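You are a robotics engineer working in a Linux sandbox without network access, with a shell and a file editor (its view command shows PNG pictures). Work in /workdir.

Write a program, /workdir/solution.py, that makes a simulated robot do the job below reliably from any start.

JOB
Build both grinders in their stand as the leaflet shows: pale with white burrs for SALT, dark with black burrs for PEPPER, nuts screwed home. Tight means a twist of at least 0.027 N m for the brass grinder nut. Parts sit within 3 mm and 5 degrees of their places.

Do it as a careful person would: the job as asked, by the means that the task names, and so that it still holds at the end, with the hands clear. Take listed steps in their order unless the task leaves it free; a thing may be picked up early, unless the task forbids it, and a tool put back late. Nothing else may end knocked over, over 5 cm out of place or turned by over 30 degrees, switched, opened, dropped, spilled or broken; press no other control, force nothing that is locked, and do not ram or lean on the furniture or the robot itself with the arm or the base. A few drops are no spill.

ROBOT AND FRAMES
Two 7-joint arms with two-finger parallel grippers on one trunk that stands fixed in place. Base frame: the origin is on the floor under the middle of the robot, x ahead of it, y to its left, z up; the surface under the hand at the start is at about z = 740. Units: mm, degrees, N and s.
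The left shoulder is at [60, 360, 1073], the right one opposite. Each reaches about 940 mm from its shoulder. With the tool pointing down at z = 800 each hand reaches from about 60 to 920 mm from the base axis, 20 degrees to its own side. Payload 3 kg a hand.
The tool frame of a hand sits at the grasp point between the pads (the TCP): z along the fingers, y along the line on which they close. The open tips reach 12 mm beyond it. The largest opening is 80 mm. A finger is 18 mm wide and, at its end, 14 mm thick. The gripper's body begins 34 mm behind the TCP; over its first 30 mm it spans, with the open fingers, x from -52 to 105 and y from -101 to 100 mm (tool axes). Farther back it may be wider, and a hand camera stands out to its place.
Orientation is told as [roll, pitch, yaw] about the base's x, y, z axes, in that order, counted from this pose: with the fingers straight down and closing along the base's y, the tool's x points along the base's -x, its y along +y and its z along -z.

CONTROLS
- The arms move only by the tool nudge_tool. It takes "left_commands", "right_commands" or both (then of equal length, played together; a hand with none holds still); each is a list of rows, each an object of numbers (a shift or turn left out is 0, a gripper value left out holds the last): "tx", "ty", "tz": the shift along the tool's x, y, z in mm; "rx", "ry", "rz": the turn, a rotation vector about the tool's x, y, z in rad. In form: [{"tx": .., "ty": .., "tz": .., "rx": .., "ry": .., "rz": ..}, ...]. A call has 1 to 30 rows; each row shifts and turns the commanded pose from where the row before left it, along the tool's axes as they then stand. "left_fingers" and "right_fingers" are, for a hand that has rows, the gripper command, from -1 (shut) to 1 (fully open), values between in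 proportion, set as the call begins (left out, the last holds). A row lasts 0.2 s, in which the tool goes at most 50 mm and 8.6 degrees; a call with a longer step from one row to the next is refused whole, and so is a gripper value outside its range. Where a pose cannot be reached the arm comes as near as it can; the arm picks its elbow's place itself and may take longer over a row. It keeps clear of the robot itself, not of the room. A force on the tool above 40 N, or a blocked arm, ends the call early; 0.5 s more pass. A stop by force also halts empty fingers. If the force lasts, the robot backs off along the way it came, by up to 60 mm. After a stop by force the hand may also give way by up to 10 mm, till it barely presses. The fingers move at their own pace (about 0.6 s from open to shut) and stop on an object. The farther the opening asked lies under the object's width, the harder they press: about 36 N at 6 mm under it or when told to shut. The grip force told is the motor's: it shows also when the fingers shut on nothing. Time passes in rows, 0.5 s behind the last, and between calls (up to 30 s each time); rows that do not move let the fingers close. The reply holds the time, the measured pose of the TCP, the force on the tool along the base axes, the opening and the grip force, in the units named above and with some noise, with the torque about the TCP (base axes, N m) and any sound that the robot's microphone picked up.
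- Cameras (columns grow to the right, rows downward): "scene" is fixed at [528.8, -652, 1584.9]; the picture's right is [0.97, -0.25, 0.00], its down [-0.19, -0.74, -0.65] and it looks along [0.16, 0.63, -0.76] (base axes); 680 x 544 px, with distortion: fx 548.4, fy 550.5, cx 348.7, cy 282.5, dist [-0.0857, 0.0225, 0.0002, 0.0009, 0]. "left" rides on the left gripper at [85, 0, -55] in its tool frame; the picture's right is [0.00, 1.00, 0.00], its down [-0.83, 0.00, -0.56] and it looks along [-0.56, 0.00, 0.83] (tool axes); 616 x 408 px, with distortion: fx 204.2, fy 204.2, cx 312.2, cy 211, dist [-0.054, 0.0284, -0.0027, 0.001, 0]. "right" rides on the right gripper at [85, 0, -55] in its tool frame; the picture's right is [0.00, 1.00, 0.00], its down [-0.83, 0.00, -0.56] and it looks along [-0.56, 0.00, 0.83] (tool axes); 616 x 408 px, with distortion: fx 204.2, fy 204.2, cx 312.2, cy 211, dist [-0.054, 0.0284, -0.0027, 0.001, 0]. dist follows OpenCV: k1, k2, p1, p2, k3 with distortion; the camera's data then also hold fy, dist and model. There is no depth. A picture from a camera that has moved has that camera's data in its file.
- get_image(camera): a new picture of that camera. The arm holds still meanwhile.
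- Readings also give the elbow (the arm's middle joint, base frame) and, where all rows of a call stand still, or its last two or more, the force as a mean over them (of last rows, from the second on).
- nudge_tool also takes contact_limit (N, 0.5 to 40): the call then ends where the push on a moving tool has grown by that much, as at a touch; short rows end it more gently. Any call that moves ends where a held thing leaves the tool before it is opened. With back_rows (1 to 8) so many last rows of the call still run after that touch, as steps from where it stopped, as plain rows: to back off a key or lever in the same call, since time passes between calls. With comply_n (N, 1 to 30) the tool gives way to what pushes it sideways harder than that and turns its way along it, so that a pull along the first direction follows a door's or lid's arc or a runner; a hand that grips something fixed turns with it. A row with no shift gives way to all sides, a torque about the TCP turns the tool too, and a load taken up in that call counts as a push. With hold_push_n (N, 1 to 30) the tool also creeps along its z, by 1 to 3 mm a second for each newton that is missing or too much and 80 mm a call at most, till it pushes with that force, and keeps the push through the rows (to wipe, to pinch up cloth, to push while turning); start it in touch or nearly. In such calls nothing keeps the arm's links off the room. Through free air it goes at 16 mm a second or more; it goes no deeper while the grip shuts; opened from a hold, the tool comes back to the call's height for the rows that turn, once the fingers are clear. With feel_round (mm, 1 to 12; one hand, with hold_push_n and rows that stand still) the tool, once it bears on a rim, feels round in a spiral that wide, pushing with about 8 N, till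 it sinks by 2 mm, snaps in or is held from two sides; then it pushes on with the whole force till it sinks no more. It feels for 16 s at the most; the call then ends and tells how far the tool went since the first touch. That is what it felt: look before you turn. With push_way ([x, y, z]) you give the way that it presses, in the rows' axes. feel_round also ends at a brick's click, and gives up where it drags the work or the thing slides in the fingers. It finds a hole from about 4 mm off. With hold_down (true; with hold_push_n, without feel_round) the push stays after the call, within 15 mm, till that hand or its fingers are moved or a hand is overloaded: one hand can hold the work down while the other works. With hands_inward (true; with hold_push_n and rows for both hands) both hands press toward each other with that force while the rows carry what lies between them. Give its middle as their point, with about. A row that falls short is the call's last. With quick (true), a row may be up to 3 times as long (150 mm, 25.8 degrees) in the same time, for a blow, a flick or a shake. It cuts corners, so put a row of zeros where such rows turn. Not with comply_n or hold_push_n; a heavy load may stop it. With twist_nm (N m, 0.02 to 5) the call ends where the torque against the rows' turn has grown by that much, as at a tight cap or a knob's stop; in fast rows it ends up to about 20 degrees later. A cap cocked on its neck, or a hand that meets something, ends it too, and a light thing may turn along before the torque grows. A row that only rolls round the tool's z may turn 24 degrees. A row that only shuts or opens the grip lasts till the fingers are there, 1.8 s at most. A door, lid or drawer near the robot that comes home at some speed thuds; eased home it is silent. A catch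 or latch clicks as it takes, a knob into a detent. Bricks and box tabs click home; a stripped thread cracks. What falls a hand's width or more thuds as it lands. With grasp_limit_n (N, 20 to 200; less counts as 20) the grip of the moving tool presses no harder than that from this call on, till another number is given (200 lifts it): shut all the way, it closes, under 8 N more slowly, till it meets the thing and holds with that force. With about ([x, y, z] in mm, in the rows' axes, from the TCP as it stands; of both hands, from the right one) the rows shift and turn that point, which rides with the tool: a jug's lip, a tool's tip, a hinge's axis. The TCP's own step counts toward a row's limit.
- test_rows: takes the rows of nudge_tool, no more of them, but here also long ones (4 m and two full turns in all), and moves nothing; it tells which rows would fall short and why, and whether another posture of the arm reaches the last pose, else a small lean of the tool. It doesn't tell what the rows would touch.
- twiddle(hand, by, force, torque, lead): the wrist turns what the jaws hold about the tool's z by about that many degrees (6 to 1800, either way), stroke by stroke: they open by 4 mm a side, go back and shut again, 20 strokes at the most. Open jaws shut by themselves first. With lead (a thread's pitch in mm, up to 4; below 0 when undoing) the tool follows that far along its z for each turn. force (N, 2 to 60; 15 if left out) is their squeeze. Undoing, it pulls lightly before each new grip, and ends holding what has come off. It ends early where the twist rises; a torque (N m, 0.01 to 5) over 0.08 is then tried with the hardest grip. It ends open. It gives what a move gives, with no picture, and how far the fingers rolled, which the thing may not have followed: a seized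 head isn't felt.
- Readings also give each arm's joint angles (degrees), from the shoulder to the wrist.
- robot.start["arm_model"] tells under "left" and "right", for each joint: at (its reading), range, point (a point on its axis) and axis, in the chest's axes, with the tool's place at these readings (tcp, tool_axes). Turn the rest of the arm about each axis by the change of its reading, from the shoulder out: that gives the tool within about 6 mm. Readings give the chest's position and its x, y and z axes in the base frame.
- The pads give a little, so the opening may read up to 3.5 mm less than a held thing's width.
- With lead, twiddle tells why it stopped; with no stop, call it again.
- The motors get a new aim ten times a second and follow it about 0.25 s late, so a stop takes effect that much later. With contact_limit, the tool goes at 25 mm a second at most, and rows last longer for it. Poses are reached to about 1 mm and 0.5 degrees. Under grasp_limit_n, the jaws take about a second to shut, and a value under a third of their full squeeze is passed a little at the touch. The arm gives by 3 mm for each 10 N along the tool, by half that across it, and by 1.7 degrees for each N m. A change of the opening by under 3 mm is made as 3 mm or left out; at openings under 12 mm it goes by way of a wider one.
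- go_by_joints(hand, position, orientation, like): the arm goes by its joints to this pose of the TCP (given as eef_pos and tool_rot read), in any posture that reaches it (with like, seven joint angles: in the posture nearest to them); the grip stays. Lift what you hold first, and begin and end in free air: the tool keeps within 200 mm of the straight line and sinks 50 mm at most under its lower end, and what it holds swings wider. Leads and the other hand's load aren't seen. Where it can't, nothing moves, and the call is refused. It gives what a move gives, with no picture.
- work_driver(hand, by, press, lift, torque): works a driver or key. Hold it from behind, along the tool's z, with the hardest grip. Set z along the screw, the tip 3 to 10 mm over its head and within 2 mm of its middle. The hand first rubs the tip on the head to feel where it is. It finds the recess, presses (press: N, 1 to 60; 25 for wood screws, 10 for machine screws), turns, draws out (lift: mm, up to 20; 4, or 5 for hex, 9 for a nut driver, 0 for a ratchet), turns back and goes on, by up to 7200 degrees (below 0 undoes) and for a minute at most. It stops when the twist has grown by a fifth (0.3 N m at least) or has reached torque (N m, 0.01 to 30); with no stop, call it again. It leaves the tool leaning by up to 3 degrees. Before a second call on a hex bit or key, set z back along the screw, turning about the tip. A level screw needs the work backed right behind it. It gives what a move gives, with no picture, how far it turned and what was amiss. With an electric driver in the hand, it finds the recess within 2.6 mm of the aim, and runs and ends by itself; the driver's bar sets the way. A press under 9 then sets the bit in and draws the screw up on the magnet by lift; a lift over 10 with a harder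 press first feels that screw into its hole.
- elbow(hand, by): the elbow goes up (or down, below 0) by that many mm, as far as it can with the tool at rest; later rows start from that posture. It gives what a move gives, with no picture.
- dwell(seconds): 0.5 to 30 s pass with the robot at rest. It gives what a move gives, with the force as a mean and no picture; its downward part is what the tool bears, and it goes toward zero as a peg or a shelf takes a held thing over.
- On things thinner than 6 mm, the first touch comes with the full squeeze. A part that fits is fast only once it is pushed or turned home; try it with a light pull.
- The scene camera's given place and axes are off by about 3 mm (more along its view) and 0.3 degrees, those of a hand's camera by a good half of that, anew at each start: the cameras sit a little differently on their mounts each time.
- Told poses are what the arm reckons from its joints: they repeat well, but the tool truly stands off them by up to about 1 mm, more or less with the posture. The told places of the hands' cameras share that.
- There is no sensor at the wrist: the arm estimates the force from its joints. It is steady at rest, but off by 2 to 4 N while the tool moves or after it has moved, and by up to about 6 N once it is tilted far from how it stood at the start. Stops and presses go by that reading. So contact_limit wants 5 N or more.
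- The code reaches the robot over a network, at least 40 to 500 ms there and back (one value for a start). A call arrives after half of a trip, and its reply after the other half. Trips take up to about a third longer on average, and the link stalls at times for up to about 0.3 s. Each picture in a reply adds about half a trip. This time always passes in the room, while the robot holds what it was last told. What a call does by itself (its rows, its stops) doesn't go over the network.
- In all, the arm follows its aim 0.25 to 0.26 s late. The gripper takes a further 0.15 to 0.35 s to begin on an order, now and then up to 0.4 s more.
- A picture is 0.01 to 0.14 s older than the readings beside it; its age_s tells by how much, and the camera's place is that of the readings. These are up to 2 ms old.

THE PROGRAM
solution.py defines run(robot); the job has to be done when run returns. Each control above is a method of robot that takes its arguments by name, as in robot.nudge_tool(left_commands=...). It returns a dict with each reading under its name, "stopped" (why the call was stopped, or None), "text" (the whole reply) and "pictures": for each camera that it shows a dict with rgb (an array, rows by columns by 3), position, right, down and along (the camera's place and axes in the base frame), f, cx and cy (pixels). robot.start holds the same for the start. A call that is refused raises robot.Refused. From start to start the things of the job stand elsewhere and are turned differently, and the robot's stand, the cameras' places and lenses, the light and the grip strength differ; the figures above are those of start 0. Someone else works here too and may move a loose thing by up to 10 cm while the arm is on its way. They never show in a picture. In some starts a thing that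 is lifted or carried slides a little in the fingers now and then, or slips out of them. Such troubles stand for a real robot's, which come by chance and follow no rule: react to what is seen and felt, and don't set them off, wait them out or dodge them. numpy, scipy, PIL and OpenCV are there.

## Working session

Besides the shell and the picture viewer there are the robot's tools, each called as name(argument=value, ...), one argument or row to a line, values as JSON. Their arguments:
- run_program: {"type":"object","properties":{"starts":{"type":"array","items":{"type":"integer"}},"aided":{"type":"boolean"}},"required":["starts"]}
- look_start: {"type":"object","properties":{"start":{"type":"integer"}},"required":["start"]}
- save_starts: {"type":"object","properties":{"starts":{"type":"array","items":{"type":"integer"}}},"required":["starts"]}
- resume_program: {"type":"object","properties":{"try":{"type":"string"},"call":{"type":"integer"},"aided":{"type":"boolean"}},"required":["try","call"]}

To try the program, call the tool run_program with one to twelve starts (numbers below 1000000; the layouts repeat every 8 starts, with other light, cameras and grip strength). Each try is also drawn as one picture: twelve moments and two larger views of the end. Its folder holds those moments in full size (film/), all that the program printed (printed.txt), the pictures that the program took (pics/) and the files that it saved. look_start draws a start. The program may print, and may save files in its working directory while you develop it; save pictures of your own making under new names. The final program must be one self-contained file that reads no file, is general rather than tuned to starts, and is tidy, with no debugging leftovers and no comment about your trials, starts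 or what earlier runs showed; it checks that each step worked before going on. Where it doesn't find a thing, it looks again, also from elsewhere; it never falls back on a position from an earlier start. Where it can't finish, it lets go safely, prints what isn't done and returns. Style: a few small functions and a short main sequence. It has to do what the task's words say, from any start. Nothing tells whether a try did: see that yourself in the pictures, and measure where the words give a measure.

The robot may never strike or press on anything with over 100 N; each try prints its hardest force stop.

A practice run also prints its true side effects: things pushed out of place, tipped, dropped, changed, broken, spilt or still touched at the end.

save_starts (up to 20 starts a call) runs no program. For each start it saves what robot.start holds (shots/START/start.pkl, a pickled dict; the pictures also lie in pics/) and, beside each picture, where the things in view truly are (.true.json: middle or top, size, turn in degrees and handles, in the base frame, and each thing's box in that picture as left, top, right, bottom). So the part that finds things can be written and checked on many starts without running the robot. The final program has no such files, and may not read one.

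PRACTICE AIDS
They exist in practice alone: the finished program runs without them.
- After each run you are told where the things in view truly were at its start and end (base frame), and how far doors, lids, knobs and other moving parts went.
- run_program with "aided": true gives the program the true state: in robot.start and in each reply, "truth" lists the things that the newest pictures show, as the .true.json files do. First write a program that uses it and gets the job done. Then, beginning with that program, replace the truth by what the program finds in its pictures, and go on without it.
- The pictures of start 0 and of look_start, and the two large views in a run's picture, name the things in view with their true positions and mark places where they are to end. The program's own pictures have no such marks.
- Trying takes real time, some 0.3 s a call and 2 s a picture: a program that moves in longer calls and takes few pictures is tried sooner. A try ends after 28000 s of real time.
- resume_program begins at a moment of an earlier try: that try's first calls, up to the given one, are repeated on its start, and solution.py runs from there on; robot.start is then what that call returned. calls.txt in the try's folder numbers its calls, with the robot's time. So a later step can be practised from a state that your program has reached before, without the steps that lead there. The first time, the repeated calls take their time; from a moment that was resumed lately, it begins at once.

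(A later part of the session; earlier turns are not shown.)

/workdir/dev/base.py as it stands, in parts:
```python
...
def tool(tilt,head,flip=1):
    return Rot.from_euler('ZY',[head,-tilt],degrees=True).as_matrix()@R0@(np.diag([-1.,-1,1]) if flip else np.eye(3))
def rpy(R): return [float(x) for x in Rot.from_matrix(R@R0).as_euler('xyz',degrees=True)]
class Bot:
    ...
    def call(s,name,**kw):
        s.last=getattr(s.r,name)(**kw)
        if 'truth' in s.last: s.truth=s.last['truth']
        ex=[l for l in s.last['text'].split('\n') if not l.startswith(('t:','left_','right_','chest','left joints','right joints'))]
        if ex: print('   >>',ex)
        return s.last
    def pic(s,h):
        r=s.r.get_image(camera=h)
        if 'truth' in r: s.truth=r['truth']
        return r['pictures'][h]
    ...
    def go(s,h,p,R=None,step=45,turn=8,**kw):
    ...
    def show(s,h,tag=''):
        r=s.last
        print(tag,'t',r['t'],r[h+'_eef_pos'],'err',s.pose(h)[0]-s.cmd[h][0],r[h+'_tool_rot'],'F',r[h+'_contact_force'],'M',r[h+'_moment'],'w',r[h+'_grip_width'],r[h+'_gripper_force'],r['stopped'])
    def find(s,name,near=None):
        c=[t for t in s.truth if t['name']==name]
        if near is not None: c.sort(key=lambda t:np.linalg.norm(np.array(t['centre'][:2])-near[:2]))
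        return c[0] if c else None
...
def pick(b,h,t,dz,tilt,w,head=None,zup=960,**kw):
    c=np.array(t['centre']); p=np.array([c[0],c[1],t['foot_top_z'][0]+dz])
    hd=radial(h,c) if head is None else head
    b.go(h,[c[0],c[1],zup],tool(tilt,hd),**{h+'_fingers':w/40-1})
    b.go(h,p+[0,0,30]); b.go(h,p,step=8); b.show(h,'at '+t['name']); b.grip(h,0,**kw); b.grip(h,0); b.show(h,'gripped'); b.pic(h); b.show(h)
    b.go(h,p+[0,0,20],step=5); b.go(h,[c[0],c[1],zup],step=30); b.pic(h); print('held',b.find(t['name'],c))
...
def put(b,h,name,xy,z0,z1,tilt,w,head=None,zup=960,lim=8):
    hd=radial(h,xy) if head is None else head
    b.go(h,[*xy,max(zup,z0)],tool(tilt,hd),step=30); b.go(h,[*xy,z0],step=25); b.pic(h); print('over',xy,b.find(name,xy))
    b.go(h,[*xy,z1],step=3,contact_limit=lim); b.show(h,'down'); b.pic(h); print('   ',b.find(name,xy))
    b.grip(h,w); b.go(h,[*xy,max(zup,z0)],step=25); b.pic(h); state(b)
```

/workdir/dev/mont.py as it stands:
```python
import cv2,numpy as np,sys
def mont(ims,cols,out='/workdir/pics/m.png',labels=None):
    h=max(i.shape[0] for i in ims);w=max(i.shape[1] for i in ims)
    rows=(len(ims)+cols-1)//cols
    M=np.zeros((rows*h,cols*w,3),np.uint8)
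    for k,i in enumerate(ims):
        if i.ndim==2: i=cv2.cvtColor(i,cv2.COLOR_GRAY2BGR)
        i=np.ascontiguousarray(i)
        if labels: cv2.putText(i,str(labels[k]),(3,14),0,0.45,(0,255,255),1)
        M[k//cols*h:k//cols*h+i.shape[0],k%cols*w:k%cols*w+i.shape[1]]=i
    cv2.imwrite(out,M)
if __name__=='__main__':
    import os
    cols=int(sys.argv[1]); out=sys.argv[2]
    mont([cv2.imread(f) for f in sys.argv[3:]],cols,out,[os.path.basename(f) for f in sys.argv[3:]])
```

run_program(
  starts=[0],
  aided=true,
)

```text
start 0: the program ran to its end; ended at 97 s after 85 calls; force stops 0; side effects: none; picture: runs/006_start0/film.png
truly, at the start (base frame, mm): grinder stand middle [774.0, -31.0, 751.0], turned -74.0 degrees; grinder foot middle [640.0, 118.0, 751.0], turned -84.0 degrees; white burr shaft middle [861.0, -310.0, 818.0], turned -86.0 degrees; white burr ring middle [654.0, 252.0, 749.0], turned -58.0 degrees; grinder spring middle [829.0, 127.0, 751.0], turned -107.0 degrees; pale grinder body middle [895.0, 302.0, 785.0], turned -94.0 degrees; pale grinder crown middle [784.0, 278.0, 759.0], turned -73.0 degrees; grinder foot middle [646.0, -42.0, 751.0], turned -58.0 degrees; black burr shaft middle [856.0, -240.0, 818.0], turned -86.0 degrees; black burr ring middle [632.0, -233.0, 749.0], turned -67.0 degrees; grinder spring middle [809.0, -176.0, 751.0], turned -97.0 degrees; dark grinder body middle [813.0, 193.0, 785.0], turned -80.0 degrees; dark grinder crown middle [707.0, -288.0, 759.0], turned -72.0 degrees; brass grinder nut middle [886.0, 370.0, 748.0], turned -130.0 degrees; brass grinder nut middle [752.0, -381.0, 748.0], turned -68.0 degrees; shaft block middle [858.0, -275.0, 749.0], turned -86.0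 degrees
truly, at the end (base frame, mm): grinder stand middle [774.0, -31.0, 751.0], turned -74.0 degrees; grinder foot middle [761.0, 14.0, 769.0], turned -88.0 degrees; white burr shaft middle [758.0, 25.0, 834.0], turned -76.0 degrees; white burr ring middle [654.0, 252.0, 749.0], turned -58.0 degrees; grinder spring middle [829.0, 127.0, 751.0], turned -107.0 degrees; pale grinder body middle [895.0, 302.0, 785.0], turned -94.0 degrees; pale grinder crown middle [784.0, 278.0, 759.0], turned -73.0 degrees; grinder foot middle [787.0, -78.0, 765.0], turned -65.0 degrees; black burr shaft middle [787.0, -78.0, 830.0], turned -74.0 degrees; black burr ring middle [632.0, -233.0, 749.0], turned -67.0 degrees; grinder spring middle [809.0, -176.0, 751.0], turned -97.0 degrees; dark grinder body middle [813.0, 193.0, 785.0], turned -80.0 degrees; dark grinder crown middle [707.0, -288.0, 759.0], turned -72.0 degrees; brass grinder nut middle [886.0, 370.0, 748.0], turned -130.0 degrees; brass grinder nut middle [752.0, -381.0, 748.0], turned -68.0 degrees; drying rack arm middle [761.0, 528.0, 760.0], turned -90.0 degrees
truly, parts that move: pizza box lid flap turns from 90 (shut) to 0 (open) degrees: 0 at the start, 0 to 0 on the way, 0 at the end
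5 (right hand): the force on the tool changed by as much as was asked; the commanded pose now lies on the row's line, as far along as the tool got"]
down t 73.0 [759.8, 14.6, 883.3] err [0. 0. 0.] [0.2, 29.6, -164.0] F [-1.9, 0.7, 0.2] M [-0.01, 0.06, 0.1] w 6.0 35.9 stopped in row 5 (right hand): the force on the tool changed by as much as was asked; the commanded pose now lies on the row's line, as far along as the tool got
    {'name': 'white burr shaft', 'centre': [761.0, 15.0, 837.0], 'size': [24.0, 24.0, 143.0], 'yaw': -74.0, 'tilt': 0, 'foot_top_z': [766.0, 909.0]}
     grinder stand [774.0, -31.0, 751.0] -74.0 0 [740.0, 762.0]
     grinder foot [761.0, 14.0, 769.0] -88.0 10 [753.0, 785.0]
     white burr shaft [758.0, 25.0, 834.0] -76.0 10 [761.0, 906.0]
     grinder foot [787.0, -78.0, 765.0] -65.0 0 [754.0, 776.0]
at black burr shaft t 80.2 [855.7, -240.2, 864.6] err [-0.3 -0.2 -0.4] [-0.2, 30.4, -176.0] F [-2.5, 0.6, 2.0] M [-0.09, 0.02, 0.13] w 40.0 0.0 None
gripped t 82.6 [855.6, -240.4, 864.5] err [-0.4 -0.4 -0.5] [-0.1, 30.4, -176.0] F [-2.5, 0.0, 1.8] M [-0.15, -0.01, 0.11] w 6.0 36.2 None
 t 82.6 [855.6, -240.4, 864.5] err [-0.4 -0.4 -0.5] [-0.1, 30.4, -176.0] F [-2.5, 0.0, 1.8] M [-0.15, -0.01, 0.11] w 6.0 36.2 None
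held {'name': 'black burr shaft', 'centre': [856.0, -240.0, 893.0], 'size': [24.0, 24.0, 143.0], 'yaw': -86.0, 'tilt': 0, 'foot_top_z': [822.0, 965.0]}
over [787.2 -77.1] {'name': 'black burr shaft', 'centre': [787.0, -77.0, 847.0], 'size': [24.0, 24.0, 143.0], 'yaw': -74.0, 'tilt': 0, 'foot_top_z': [775.0, 918.0]}
   >> ["stopped in row 8 (right hand): the force on the tool changed by as much as was asked; the commanded pose now lies on the row's line, as far along as the tool got"]
down t 90.3 [787.2, -77.6, 876.8] err [0. 0. 0.] [0.1, 30.0, -164.1] F [-1.7, 0.6, 0.4] M [-0.04, 0.02, 0.22] w 6.0 36.7 stopped in row 8 (right hand): the force on the tool changed by as much as was asked; the commanded pose now lies on the row's line, as far along as the tool got
    {'name': 'black burr shaft', 'centre': [787.0, -78.0, 831.0], 'size': [24.0, 24.0, 143.0], 'yaw': -74.0, 'tilt': 0, 'foot_top_z': [759.0, 902.0]}
     grinder stand [774.0, -31.0, 751.0] -74.0 0 [740.0, 762.0]
     grinder foot [761.0, 14.0, 769.0] -88.0 10 [753.0, 785.0]
     white burr shaft [758.0, 25.0, 834.0] -76.0 10 [761.0, 906.0]
     grinder foot [787.0, -78.0, 765.0] -65.0 0 [754.0, 776.0]
     black burr shaft [787.0, -78.0, 830.0] -74.0 0 [759.0, 902.0]
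```

```bash
cd /workdir; head -32 runs/006_start0/printed.txt | cut -c1-220; python dev/mont.py 3 pics/a.png $(ls runs/006_start0/pics/*_{left,right}.png | sort | tail -n +3 | head -15)
```

```text
at grinder foot t 14.5 [639.2, 118.1, 762.0] err [-0.8  0.1  0.5] [-0.1, 19.9, 157.2] F [-1.4, 0.9, 0.9] M [-0.01, -0.04, 0.09] w 75.0 0.1 None
gripped t 17.4 [639.4, 118.1, 761.9] err [-0.6  0.1  0.4] [-0.1, 19.9, 157.2] F [-1.1, 1.1, 0.8] M [-0.02, -0.02, 0.09] w 53.4 35.8 None
 t 17.4 [639.4, 118.1, 761.9] err [-0.6  0.1  0.4] [-0.1, 19.9, 157.2] F [-1.1, 1.1, 0.8] M [-0.02, -0.02, 0.09] w 53.4 35.8 None
held {'name': 'grinder foot', 'centre': [639.0, 118.0, 839.0], 'size': [54.0, 54.0, 22.0], 'yaw': -84.0, 'tilt': 0, 'foot_top_z': [828.0, 850.0]}
over [760.8  15.1] {'name': 'grinder foot', 'centre': [761.0, 15.0, 784.0], 'size': [54.0, 54.0, 22.0], 'yaw': -88.0, 'tilt': 0, 'foot_top_z': [773.0, 796.0]}
   >> ["stopped in row 6 (left hand): the force on the tool changed by as much as was asked; the commanded pose now lies on the row's line, as far along as the tool got"]
down t 25.6 [760.5, 15.0, 783.3] err [0. 0. 0.] [0.5, 20.6, 154.0] F [0.6, -1.0, -0.3] M [0.16, 0.08, 0.18] w 53.4 36.3 stopped in row 6 (left hand): the force on the tool changed by as much as was asked; the commanded p
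    {'name': 'grinder foot', 'centre': [761.0, 14.0, 772.0], 'size': [54.0, 54.0, 22.0], 'yaw': -88.0, 'tilt': 2, 'foot_top_z': [760.0, 785.0]}
     grinder stand [774.0, -31.0, 751.0] -74.0 0 [740.0, 762.0]
     grinder foot [760.0, 15.0, 769.0] -88.0 9 [753.0, 785.0]
at grinder foot t 38.7 [645.2, -42.3, 760.6] err [-0.8 -0.3 -0.9] [0.1, 19.5, -151.5] F [-1.4, 0.6, 0.2] M [-0.19, 0.2, 0.14] w 75.0 0.1 None
gripped t 41.5 [645.1, -42.4, 760.5] err [-0.9 -0.4 -1. ] [0.1, 19.5, -151.5] F [-1.5, 0.4, 0.3] M [-0.16, 0.19, 0.17] w 53.4 36.3 None
 t 41.5 [645.1, -42.4, 760.5] err [-0.9 -0.4 -1. ] [0.1, 19.5, -151.5] F [-1.5, 0.4, 0.3] M [-0.16, 0.19, 0.17] w 53.4 36.3 None
held {'name': 'grinder foot', 'centre': [646.0, -43.0, 839.0], 'size': [54.0, 54.0, 22.0], 'yaw': -58.0, 'tilt': 0, 'foot_top_z': [828.0, 850.0]}
over [787.2 -77.1] {'name': 'grinder foot', 'centre': [787.0, -77.0, 784.0], 'size': [54.0, 54.0, 22.0], 'yaw': -65.0, 'tilt': 0, 'foot_top_z': [773.0, 796.0]}
down t 49.9 [785.5, -78.1, 776.6] err [-1.7 -1.  -0.9] [0.2, 19.7, -158.8] F [-0.6, -2.2, -0.8] M [-0.14, 0.09, 0.09] w 53.4 36.1 None
    {'name': 'grinder foot', 'centre': [787.0, -78.0, 767.0], 'size': [54.0, 54.0, 22.0], 'yaw': -65.0, 'tilt': 0, 'foot_top_z': [756.0, 778.0]}
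     grinder stand [774.0, -31.0, 751.0] -74.0 0 [740.0, 762.0]
     grinder foot [760.0, 15.0, 769.0] -88.0 9 [753.0, 785.0]
     grinder foot [787.0, -78.0, 765.0] -65.0 0 [754.0, 776.0]
at white burr shaft t 62.2 [859.8, -310.7, 863.9] err [-1.2 -0.7 -1.1] [0.2, 29.7, -175.9] F [-2.1, 1.5, -0.5] M [-0.28, -0.02, 0.07] w 40.3 0.2 None
gripped t 64.5 [859.4, -311.1, 864.3] err [-1.6 -1.1 -0.7] [0.1, 29.7, -176.0] F [-1.9, 1.3, 0.2] M [-0.29, 0.04, 0.06] w 6.0 36.1 None
 t 64.5 [859.4, -311.1, 864.3] err [-1.6 -1.1 -0.7] [0.1, 29.7, -176.0] F [-1.9, 1.3, 0.2] M [-0.29, 0.04, 0.06] w 6.0 36.1 None
held {'name': 'white burr shaft', 'centre': [862.0, -311.0, 893.0], 'size': [24.0, 24.0, 143.0], 'yaw': -86.0, 'tilt': 0, 'foot_top_z': [821.0, 964.0]}
over [760.8  15.1] {'name': 'white burr shaft', 'centre': [761.0, 15.0, 845.0], 'size': [24.0, 24.0, 143.0], 'yaw': -74.0, 'tilt': 0, 'foot_top_z': [774.0, 917.0]}
   >> ["stopped in row 5 (right hand): the force on the tool changed by as much as was asked; the commanded pose now lies on the row's line, as far along as the tool got"]
down t 73.0 [759.8, 14.6, 883.3] err [0. 0. 0.] [0.2, 29.6, -164.0] F [-1.9, 0.7, 0.2] M [-0.01, 0.06, 0.1] w 6.0 35.9 stopped in row 5 (right hand): the force on the tool changed by as much as was asked; the commanded p
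    {'name': 'white burr shaft', 'centre': [761.0, 15.0, 837.0], 'size': [24.0, 24.0, 143.0], 'yaw': -74.0, 'tilt': 0, 'foot_top_z': [766.0, 909.0]}
     grinder stand [774.0, -31.0, 751.0] -74.0 0 [740.0, 762.0]
     grinder foot [761.0, 14.0, 769.0] -88.0 10 [753.0, 785.0]
     white burr shaft [758.0, 25.0, 834.0] -76.0 10 [761.0, 906.0]
     grinder foot [787.0, -78.0, 765.0] -65.0 0 [754.0, 776.0]
```

View /workdir/pics/a.png

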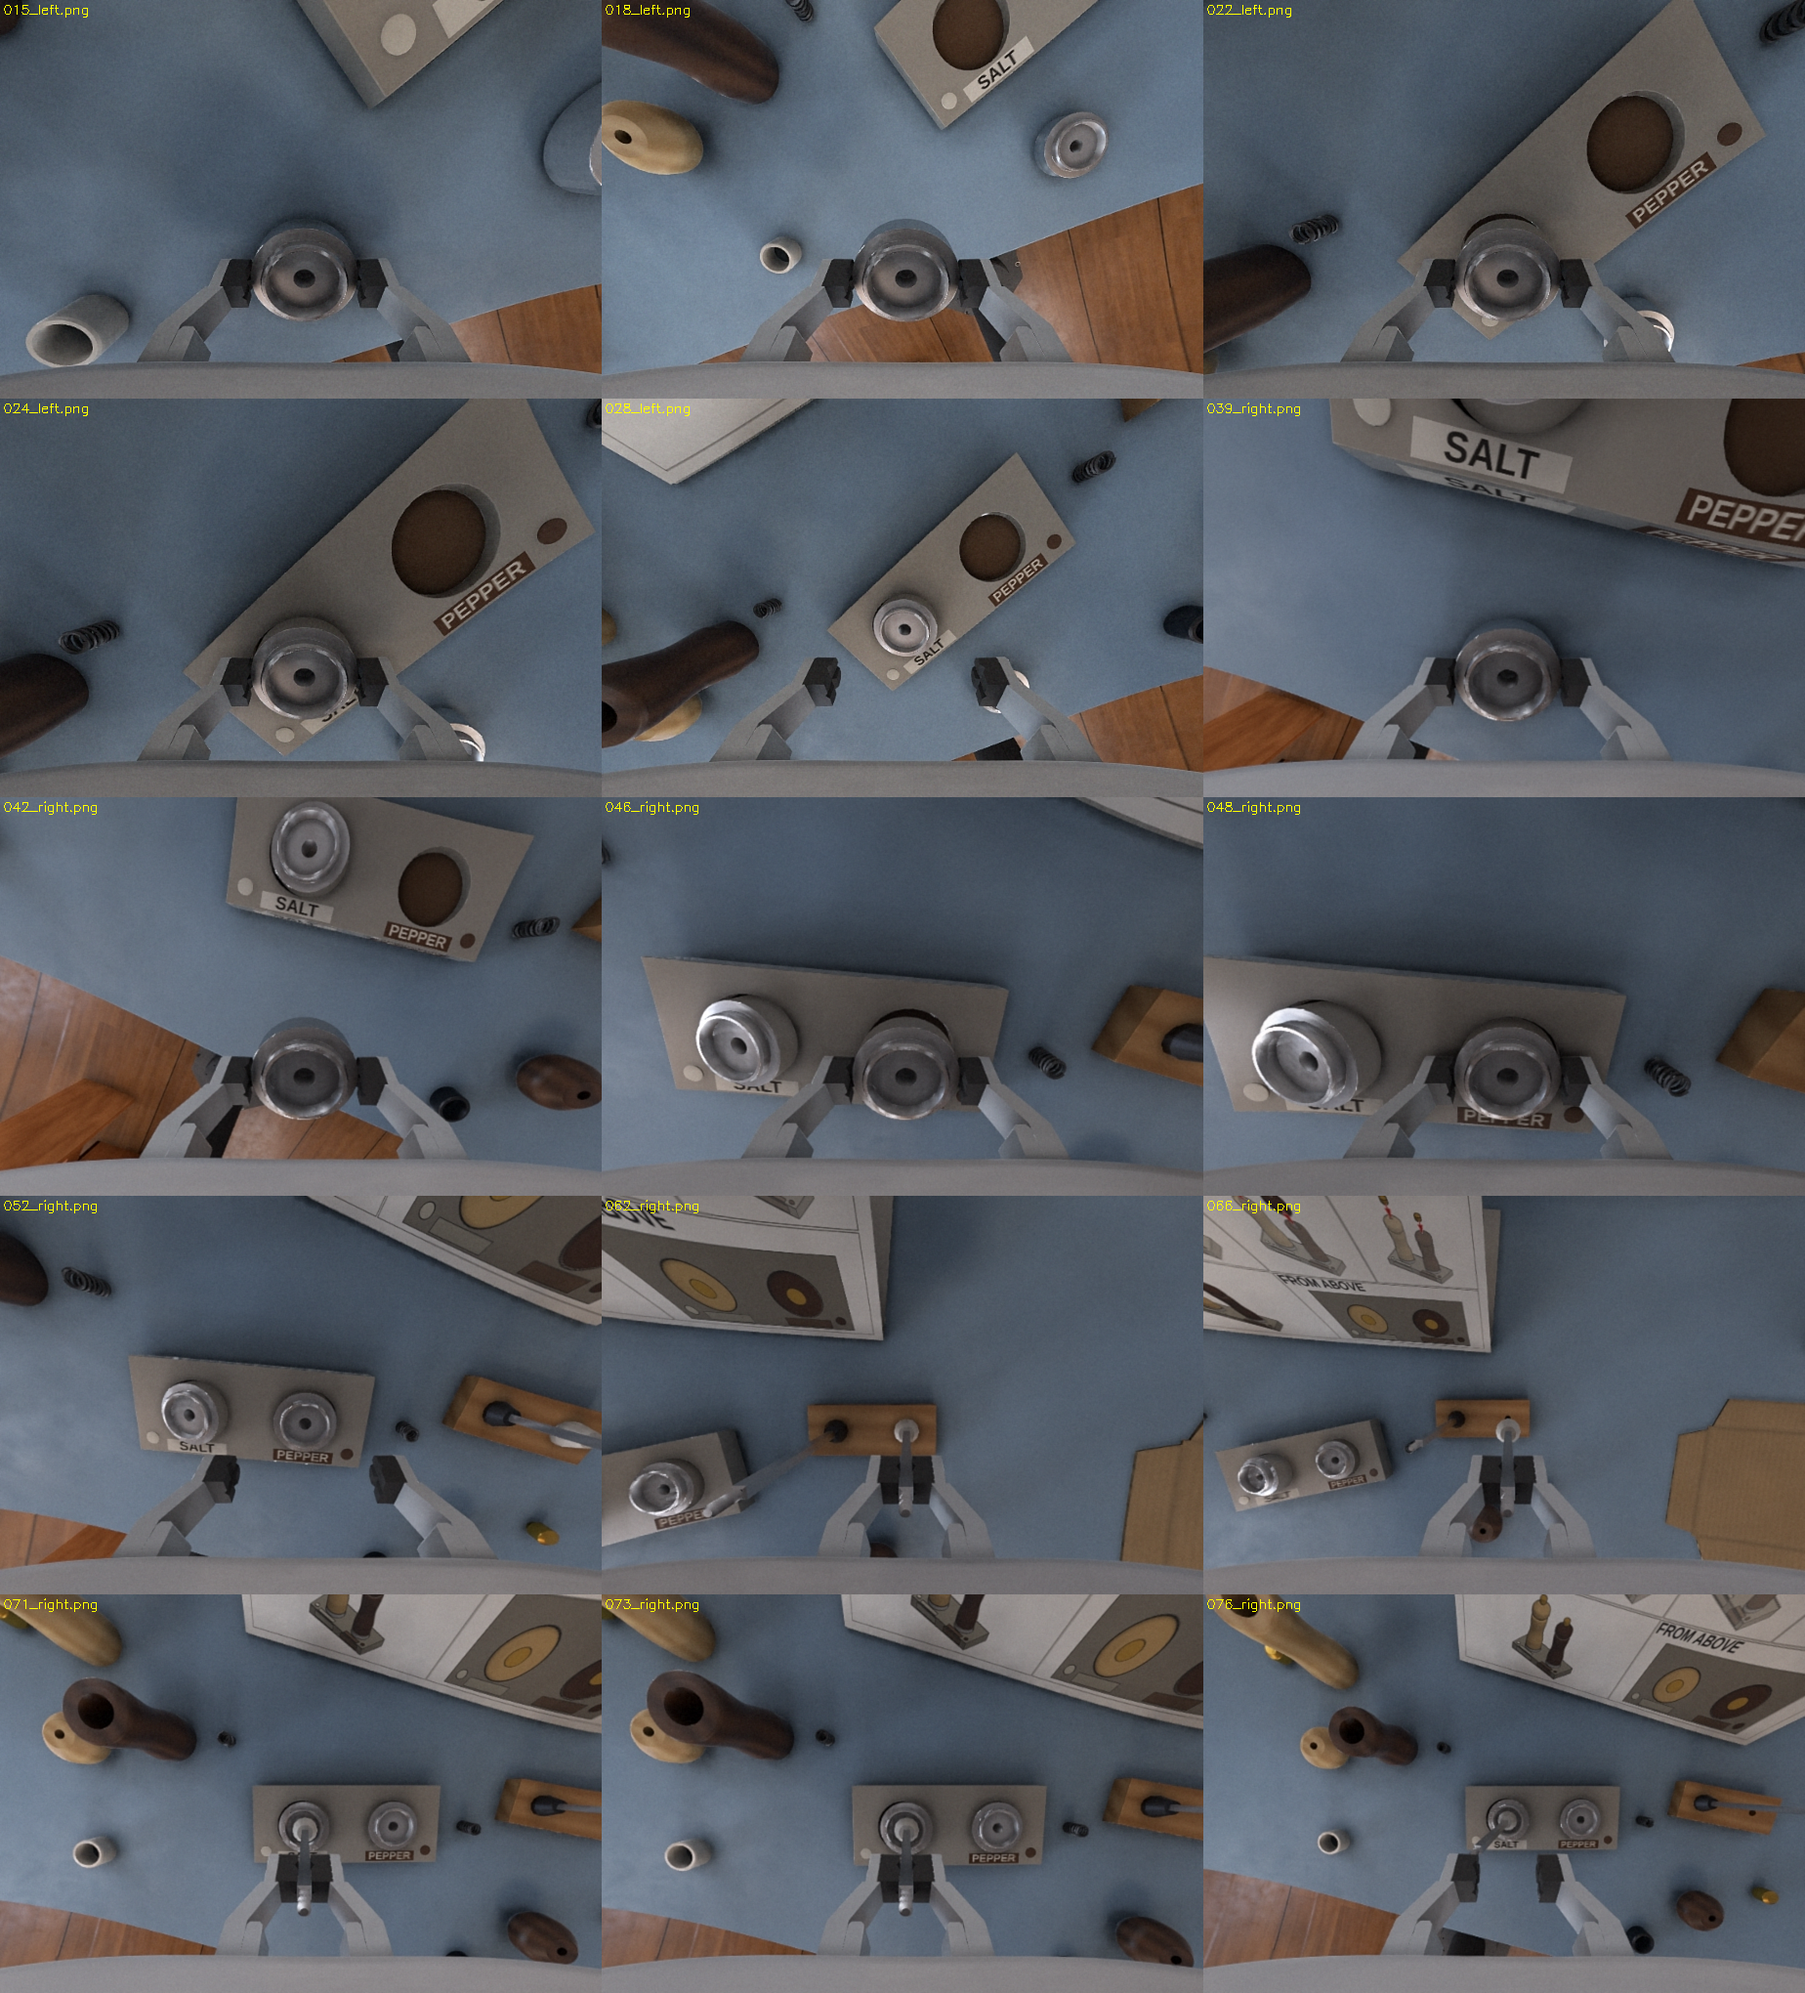

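```bash
cd /workdir; tail -3 runs/006_start0/calls.txt; cat >> dev/base.py <<'EOF'
def joints(b,h,p,R,like=None):
    kw={'like':like} if like is not None else {}
    b.call('go_by_joints',hand=h,position=[float(x) for x in p],orientation=rpy(R),**kw); b.cmd[h]=(np.array(p,float),R); b.show(h,'joints'); print(b.last[h+'_joint angles'])
EOF
cat dev/base.py > solution.py; cat >> solution.py <<'EOF'
def run(robot):
    b=Bot(robot); b.pic('scene'); b.stand=b.find('grinder stand'); T={(t['name'],t['centre'][1]>50):t for t in b.truth}
    h='right'; xy=np.array([787,-77.6])
    pick(b,h,T['black burr ring',False],17,25,55,zup=940)
    put(b,h,'black burr ring',xy,915,876,25,45,head=16,zup=940)
    pick(b,h,T['grinder spring',False],19,25,35,zup=940)
    put(b,h,'grinder spring',xy,930,876,25,25,head=16,zup=940)
    pick(b,h,T['dark grinder crown',False],23,25,75,zup=940,head=0)
    b.go(h,[700,-200,1000],tool(30,30))
    b.go(h,[680,-80,1000],tool(80,60))
    b.go('left',[680,200,960],tool(20,-30))
    b.go('left',[730,70,920],tool(80,-60))
    b.pic('left'); b.pic('scene')
    for x in (0,1):
        b.go('left',[730,70,920-20*x],tool(100+15*x,-70))
        b.pic('left')
    print(b.last['text'])
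EOF
```

```text
83 93.4 s get_image
84 94.2 s nudge_tool
85 96.6 s nudge_tool
```

```bash
cd /workdir; cat dev/base.py > solution.py; cat >> solution.py <<'EOF'
def run(robot):
    b=Bot(robot); b.pic('scene'); b.stand=b.find('grinder stand'); T={(t['name'],t['centre'][1]>50):t for t in b.truth}
    h='right'; xy=np.array([787,-77.6])
    pick(b,h,T['black burr ring',False],17,25,55,zup=940)
    put(b,h,'black burr ring',xy,915,876,25,45,head=16,zup=940)
    pick(b,h,T['grinder spring',False],19,25,35,zup=940)
    put(b,h,'grinder spring',xy,930,876,25,25,head=16,zup=940)
    pick(b,h,T['dark grinder crown',False],23,25,75,zup=940,head=0)
    b.go(h,[700,-200,1050],tool(40,30))
    b.go(h,[760,-100,1120],tool(100,60))
    b.go('left',[700,200,1000],tool(40,-30))
    b.go('left',[790,20,1030],tool(95,-65))
    b.pic('left'); b.pic('scene')
    b.go('left',[785,-30,1020],tool(100,-65))
    b.pic('left'); print(b.find('dark grinder crown'))
    print(b.last['text'])
EOF
```

```text
(no output)
```

resume_program(
  try="006_start0",
  call=85,
  aided=true,
)

```text
start 0: the program ran to its end; ended at 161 s after 54 calls; force stops 0; side effects: grinder pepper crown is still touched; picture: runs/007_start0/film.png
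truly, at the start (base frame, mm): grinder stand middle [774.0, -31.0, 751.0], turned -74.0 degrees; grinder foot middle [640.0, 118.0, 751.0], turned -84.0 degrees; white burr shaft middle [861.0, -310.0, 818.0], turned -86.0 degrees; white burr ring middle [654.0, 252.0, 749.0], turned -58.0 degrees; grinder spring middle [829.0, 127.0, 751.0], turned -107.0 degrees; pale grinder body middle [895.0, 302.0, 785.0], turned -94.0 degrees; pale grinder crown middle [784.0, 278.0, 759.0], turned -73.0 degrees; grinder foot middle [646.0, -42.0, 751.0], turned -58.0 degrees; black burr shaft middle [856.0, -240.0, 818.0], turned -86.0 degrees; black burr ring middle [632.0, -233.0, 749.0], turned -67.0 degrees; grinder spring middle [809.0, -176.0, 751.0], turned -97.0 degrees; dark grinder body middle [813.0, 193.0, 785.0], turned -80.0 degrees; dark grinder crown middle [707.0, -288.0, 759.0], turned -72.0 degrees; brass grinder nut middle [886.0, 370.0, 748.0], turned -130.0 degrees; brass grinder nut middle [752.0, -381.0, 748.0], turned -68.0 degrees; shaft block middle [858.0, -275.0, 749.0], turned -86.0 degrees
truly, at the end (base frame, mm): grinder stand middle [774.0, -31.0, 751.0], turned -74.0 degrees; white burr shaft middle [758.0, 25.0, 834.0], turned -76.0 degrees; white burr ring middle [654.0, 252.0, 749.0], turned -58.0 degrees; pale grinder body middle [895.0, 302.0, 785.0], turned -94.0 degrees; grinder foot middle [786.0, -78.0, 765.0], turned -65.0 degrees; black burr shaft middle [786.0, -78.0, 830.0], turned -74.0 degrees; black burr ring middle [785.0, -78.0, 779.0], turned -65.0 degrees; grinder spring middle [786.0, -77.0, 796.0], turned -62.0 degrees; dark grinder crown middle [762.0, -99.0, 1119.0], turned -26.0 degrees; brass grinder nut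 middle [752.0, -381.0, 748.0], turned -68.0 degrees; grinder leaflet middle [1048.0, -71.0, 873.0], turned -90.0 degrees; shaft block middle [858.0, -276.0, 749.0], turned -86.0 degrees
truly, parts that move: pizza box lid flap turns from 90 (shut) to 0 (open) degrees: 0 at the start, 0 to 0 on the way, 0 at the end
4.0, 22.0], 'yaw': -95.0, 'tilt': 0, 'foot_top_z': [857.0, 879.0]}
     grinder stand [774.0, -31.0, 751.0] -74.0 0 [740.0, 762.0]
     grinder foot [761.0, 14.0, 769.0] -88.0 10 [753.0, 785.0]
     white burr shaft [758.0, 25.0, 834.0] -76.0 10 [761.0, 906.0]
     grinder foot [786.0, -78.0, 765.0] -65.0 0 [754.0, 776.0]
     black burr shaft [786.0, -78.0, 830.0] -74.0 0 [759.0, 902.0]
     black burr ring [785.0, -78.0, 779.0] -65.0 0 [770.0, 788.0]
     grinder spring [786.0, -77.0, 796.0] -62.0 0 [785.0, 807.0]
at dark grinder crown t 140.3 [705.6, -289.1, 762.6] err [-1.4 -1.1 -0.4] [0.0, 24.9, 180.0] F [-0.9, 2.6, -0.2] M [-0.28, -0.04, -0.09] w 75.5 0.1 None
gripped t 143.1 [705.4, -289.1, 762.4] err [-1.6 -1.1 -0.6] [0.0, 24.9, 180.0] F [-1.0, 2.5, -0.5] M [-0.27, -0.06, -0.09] w 50.3 36.4 None
 t 143.1 [705.4, -289.1, 762.4] err [-1.6 -1.1 -0.6] [0.0, 24.9, 180.0] F [-1.0, 2.5, -0.5] M [-0.27, -0.06, -0.09] w 50.3 36.4 None
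held {'name': 'dark grinder crown', 'centre': [707.0, -289.0, 936.0], 'size': [52.0, 52.0, 39.0], 'yaw': -73.0, 'tilt': 0, 'foot_top_z': [917.0, 956.0]}
   >> ['left hand out of reach, approached as far as the arm can: row 9 (row 9: joint 6 at its end (1 is at the shoulder); short by 21.0 mm and 7.0 degrees)']
   >> ['left hand out of reach, approached as far as the arm can: row 1 (row 1: joint 5, 6 at its end (1 is at the shoulder); short by 30.0 mm and 5.0 degrees)']
{'name': 'dark grinder crown', 'centre': [762.0, -99.0, 1119.0], 'size': [52.0, 52.0, 39.0], 'yaw': -26.0, 'tilt': 75, 'foot_top_z': [1083.0, 1155.0]}
t: 160.4
left_eef_pos: [780.4, 34.9, 1026.0]
left_tool_rot: [89.4, 88.4, -152.2]
left_contact_force: [-1.3, -2.0, -0.3]
left_moment: [0.2, -0.28, 0.24]
left_grip_width: 70.4
left_gripper_force: 0.1
left_joint angles: [-17.4, 92.2, 81.8, 47.3, -164.1, -32.5, -102.5]
left_elbow: [385.0, 376.0, 1048.7]
left hand out of reach, approached as far as the arm can: row 1 (row 1: joint 5, 6 at its end (1 is at the shoulder); short by 30.0 mm and 5.0 degrees)
right_eef_pos: [761.1, -101.5, 1118.4]
right_tool_rot: [-178.7, 80.2, 61.0]
right_contact_force: [-2.5, 0.5, 2.7]
right_moment: [-0.22, 0.22, -0.29]
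right_grip_width: 50.3
right_gripper_force: 35.6
right_joint angles: [-32.7, 80.6, 71.2, 74.2, -117.5, -33.1, -138.7]
right_elbow: [368.1, -465.2, 1097.9]
left joints allow a turn about the tool's z of: [100.0, -230.0]
chest position: [0.1, 0.1, 1073.2]
chest axes: [[1.0, 0.0, -0.0001], [0.0, 1.0, 0.0], [0.0001, 0.0, 1.0]]
```

```bash
cd /workdir; head -32 runs/007_start0/printed.txt | cut -c1-220; ls runs/007_start0/pics/*.png; python dev/mont.py 3 pics/a.png $(ls runs/007_start0/pics/*_{left,right}.png | sort | tail -n 14 )
```

```text
at black burr ring t 100.9 [631.5, -233.4, 757.5] err [-0.5 -0.4  0.5] [0.1, 24.8, -167.4] F [-1.7, 0.5, 1.3] M [0.02, -0.17, 0.13] w 55.1 0.0 None
gripped t 103.9 [631.5, -233.4, 757.5] err [-0.5 -0.4  0.5] [0.1, 24.8, -167.4] F [-1.8, 0.4, 1.1] M [0.0, -0.18, 0.11] w 32.6 36.2 None
 t 103.9 [631.5, -233.4, 757.5] err [-0.5 -0.4  0.5] [0.1, 24.8, -167.4] F [-1.8, 0.4, 1.1] M [0.0, -0.18, 0.11] w 32.6 36.2 None
held {'name': 'black burr ring', 'centre': [632.0, -233.0, 931.0], 'size': [34.0, 34.0, 18.0], 'yaw': -67.0, 'tilt': 0, 'foot_top_z': [922.0, 940.0]}
over [787.  -77.6] {'name': 'black burr ring', 'centre': [788.0, -78.0, 906.0], 'size': [34.0, 34.0, 18.0], 'yaw': -63.0, 'tilt': 0, 'foot_top_z': [897.0, 915.0]}
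down t 113.6 [787.5, -77.8, 875.4] err [ 0.5 -0.2 -0.6] [0.2, 24.8, -164.1] F [-0.6, 0.9, -1.6] M [-0.01, -0.06, -0.1] w 32.6 35.8 None
    {'name': 'black burr ring', 'centre': [788.0, -78.0, 867.0], 'size': [34.0, 34.0, 18.0], 'yaw': -63.0, 'tilt': 0, 'foot_top_z': [858.0, 876.0]}
     grinder stand [774.0, -31.0, 751.0] -74.0 0 [740.0, 762.0]
     grinder foot [761.0, 14.0, 769.0] -88.0 10 [753.0, 785.0]
     white burr shaft [758.0, 25.0, 834.0] -76.0 10 [761.0, 906.0]
     grinder foot [786.0, -78.0, 765.0] -65.0 0 [754.0, 776.0]
     black burr shaft [786.0, -78.0, 830.0] -74.0 0 [759.0, 902.0]
     black burr ring [785.0, -78.0, 779.0] -65.0 0 [770.0, 788.0]
at grinder spring t 120.3 [807.8, -176.8, 758.1] err [-1.2 -0.8 -0.9] [0.3, 24.8, -166.2] F [-1.5, 1.5, 1.5] M [-0.14, 0.07, -0.13] w 34.7 0.0 None
gripped t 122.7 [807.7, -176.9, 758.1] err [-1.3 -0.9 -0.9] [0.2, 24.8, -166.2] F [-1.5, 1.5, 1.5] M [-0.11, 0.07, -0.13] w 12.9 36.1 None
 t 122.7 [807.7, -176.9, 758.1] err [-1.3 -0.9 -0.9] [0.2, 24.8, -166.2] F [-1.5, 1.5, 1.5] M [-0.11, 0.07, -0.13] w 12.9 36.1 None
held {'name': 'grinder spring', 'centre': [810.0, -177.0, 931.0], 'size': [14.0, 14.0, 22.0], 'yaw': -98.0, 'tilt': 0, 'foot_top_z': [920.0, 942.0]}
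over [787.  -77.6] {'name': 'grinder spring', 'centre': [788.0, -78.0, 922.0], 'size': [14.0, 14.0, 22.0], 'yaw': -95.0, 'tilt': 0, 'foot_top_z': [911.0, 933.0]}
down t 132.7 [786.6, -78.4, 875.1] err [-0.4 -0.8 -0.9] [0.1, 24.7, -163.9] F [-0.6, 1.1, 0.3] M [-0.01, 0.05, 0.06] w 12.9 36.0 None
    {'name': 'grinder spring', 'centre': [788.0, -78.0, 868.0], 'size': [14.0, 14.0, 22.0], 'yaw': -95.0, 'tilt': 0, 'foot_top_z': [857.0, 879.0]}
     grinder stand [774.0, -31.0, 751.0] -74.0 0 [740.0, 762.0]
     grinder foot [761.0, 14.0, 769.0] -88.0 10 [753.0, 785.0]
     white burr shaft [758.0, 25.0, 834.0] -76.0 10 [761.0, 906.0]
     grinder foot [786.0, -78.0, 765.0] -65.0 0 [754.0, 776.0]
     black burr shaft [786.0, -78.0, 830.0] -74.0 0 [759.0, 902.0]
     black burr ring [785.0, -78.0, 779.0] -65.0 0 [770.0, 788.0]
     grinder spring [786.0, -77.0, 796.0] -62.0 0 [785.0, 807.0]
at dark grinder crown t 140.3 [705.6, -289.1, 762.6] err [-1.4 -1.1 -0.4] [0.0, 24.9, 180.0] F [-0.9, 2.6, -0.2] M [-0.28, -0.04, -0.09] w 75.5 0.1 None
gripped t 143.1 [705.4, -289.1, 762.4] err [-1.6 -1.1 -0.6] [0.0, 24.9, 180.0] F [-1.0, 2.5, -0.5] M [-0.27, -0.06, -0.09] w 50.3 36.4 None
 t 143.1 [705.4, -289.1, 762.4] err [-1.6 -1.1 -0.6] [0.0, 24.9, 180.0] F [-1.0, 2.5, -0.5] M [-0.27, -0.06, -0.09] w 50.3 36.4 None
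held {'name': 'dark grinder crown', 'centre': [707.0, -289.0, 936.0], 'size': [52.0, 52.0, 39.0], 'yaw': -73.0, 'tilt': 0, 'foot_top_z': [917.0, 956.0]}
   >> ['left hand out of reach, approached as far as the arm can: row 9 (row 9: joint 6 at its end (1 is at the shoulder); short by 21.0 mm and 7.0 degrees)']
runs/007_start0/pics/103_scene.png
runs/007_start0/pics/110_right.png
runs/007_start0/pics/113_right.png
runs/007_start0/pics/117_right.png
runs/007_start0/pics/119_right.png
runs/007_start0/pics/123_right.png
runs/007_start0/pics/124_scene.png
runs/007_start0/pics/131_right.png
runs/007_start0/pics/134_right.png
runs/007_start0/pics/137_right.png
runs/007_start0/pics/140_right.png
runs/007_start0/pics/143_right.png
runs/007_start0/pics/144_scene.png
runs/007_start0/pics/151_right.png
runs/007_start0/pics/154_right.png
runs/007_start0/pics/160_left.png
runs/007_start0/pics/161_scene.png
runs/007_start0/pics/163_left.png
```

View /workdir/pics/a.png

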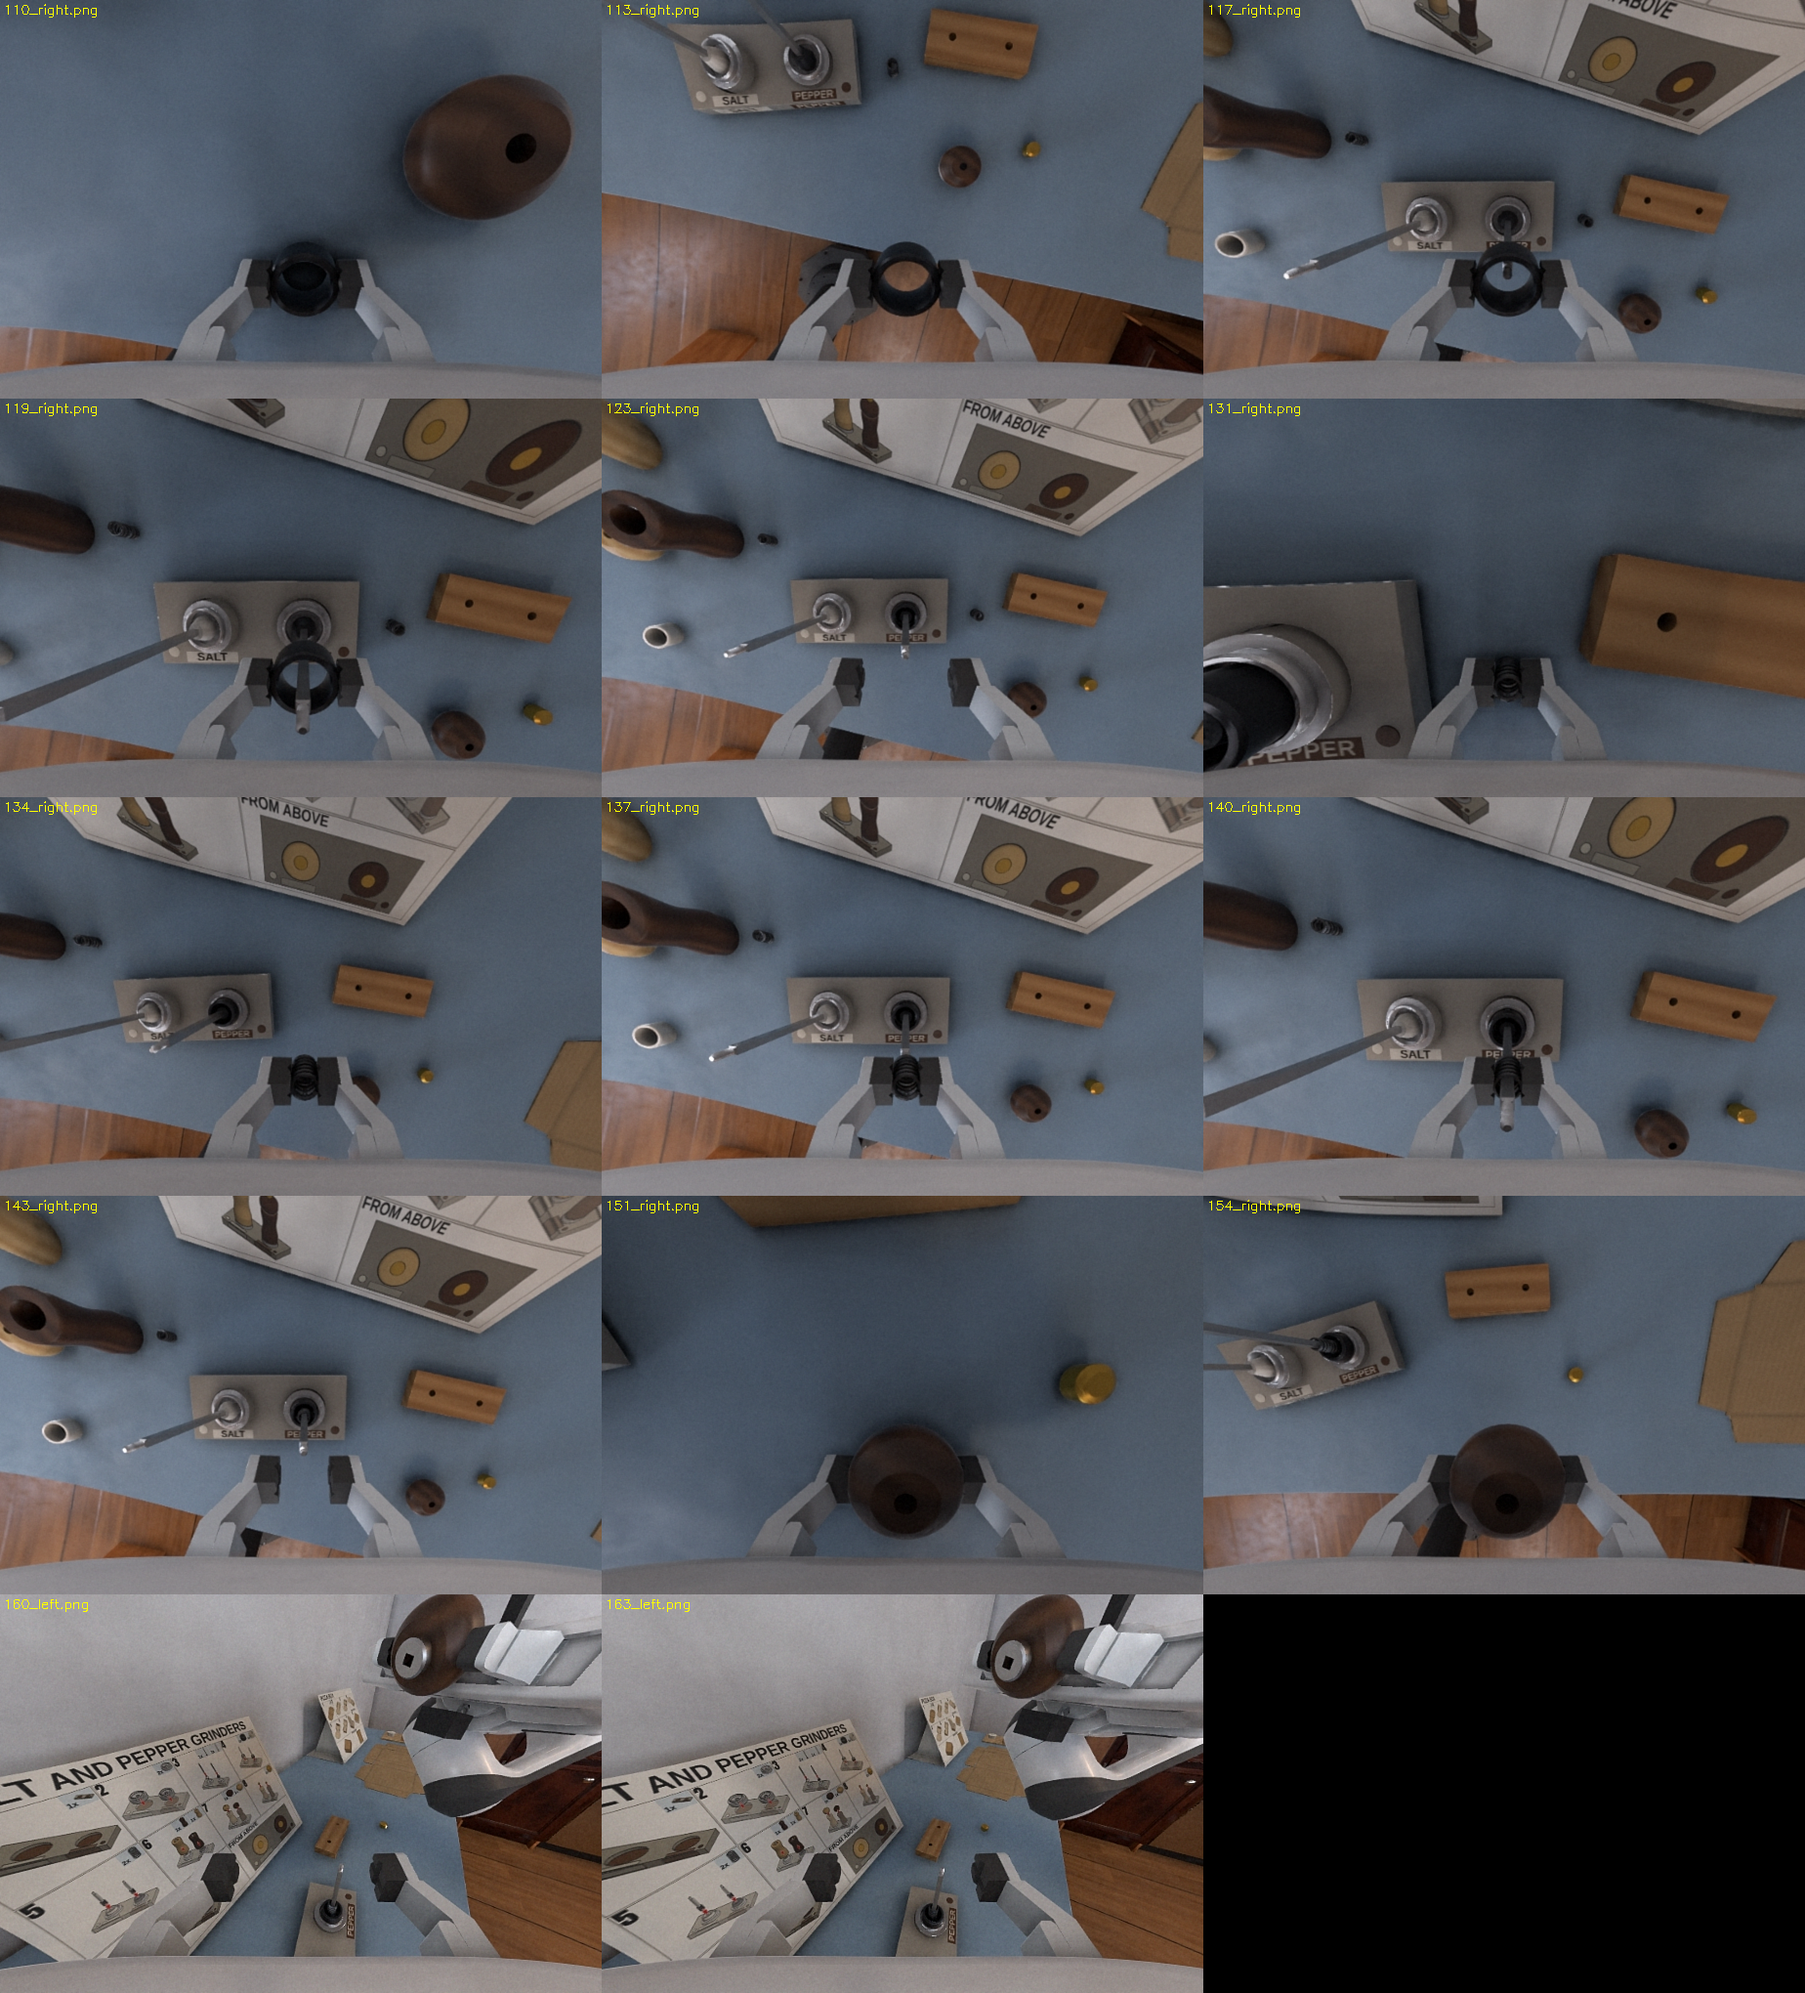

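```bash
cd /workdir; python - <<'EOF'
import cv2,glob,sys,numpy as np
sys.path.insert(0,'dev')
from mont import mont
def crop(f,x,y,r,g=0.6):
    im=cv2.imread(f); im=cv2.copyMakeBorder(im,100,100,100,100,0)[y+100-r:y+100+r,x+100-r:x+100+r]
    im=(255*(im/255.)**g).astype(np.uint8)
    return cv2.resize(im,(500,500),interpolation=cv2.INTER_CUBIC)
A='runs/007_start0/pics/'
mont([crop(A+'163_left.png',420,68,30),crop(A+'119_right.png',310,300,55),crop(A+'137_right.png',312,260,50),crop(A+'140_right.png',312,290,55),crop(A+'143_right.png',312,235,40),crop('runs/006_start0/pics/066_right.png',312,280,60)],3,'pics/a.png')
EOF
grep -n "" runs/007_start0/calls.txt | sed -n '140,150p'
```

```text
(no output)
```

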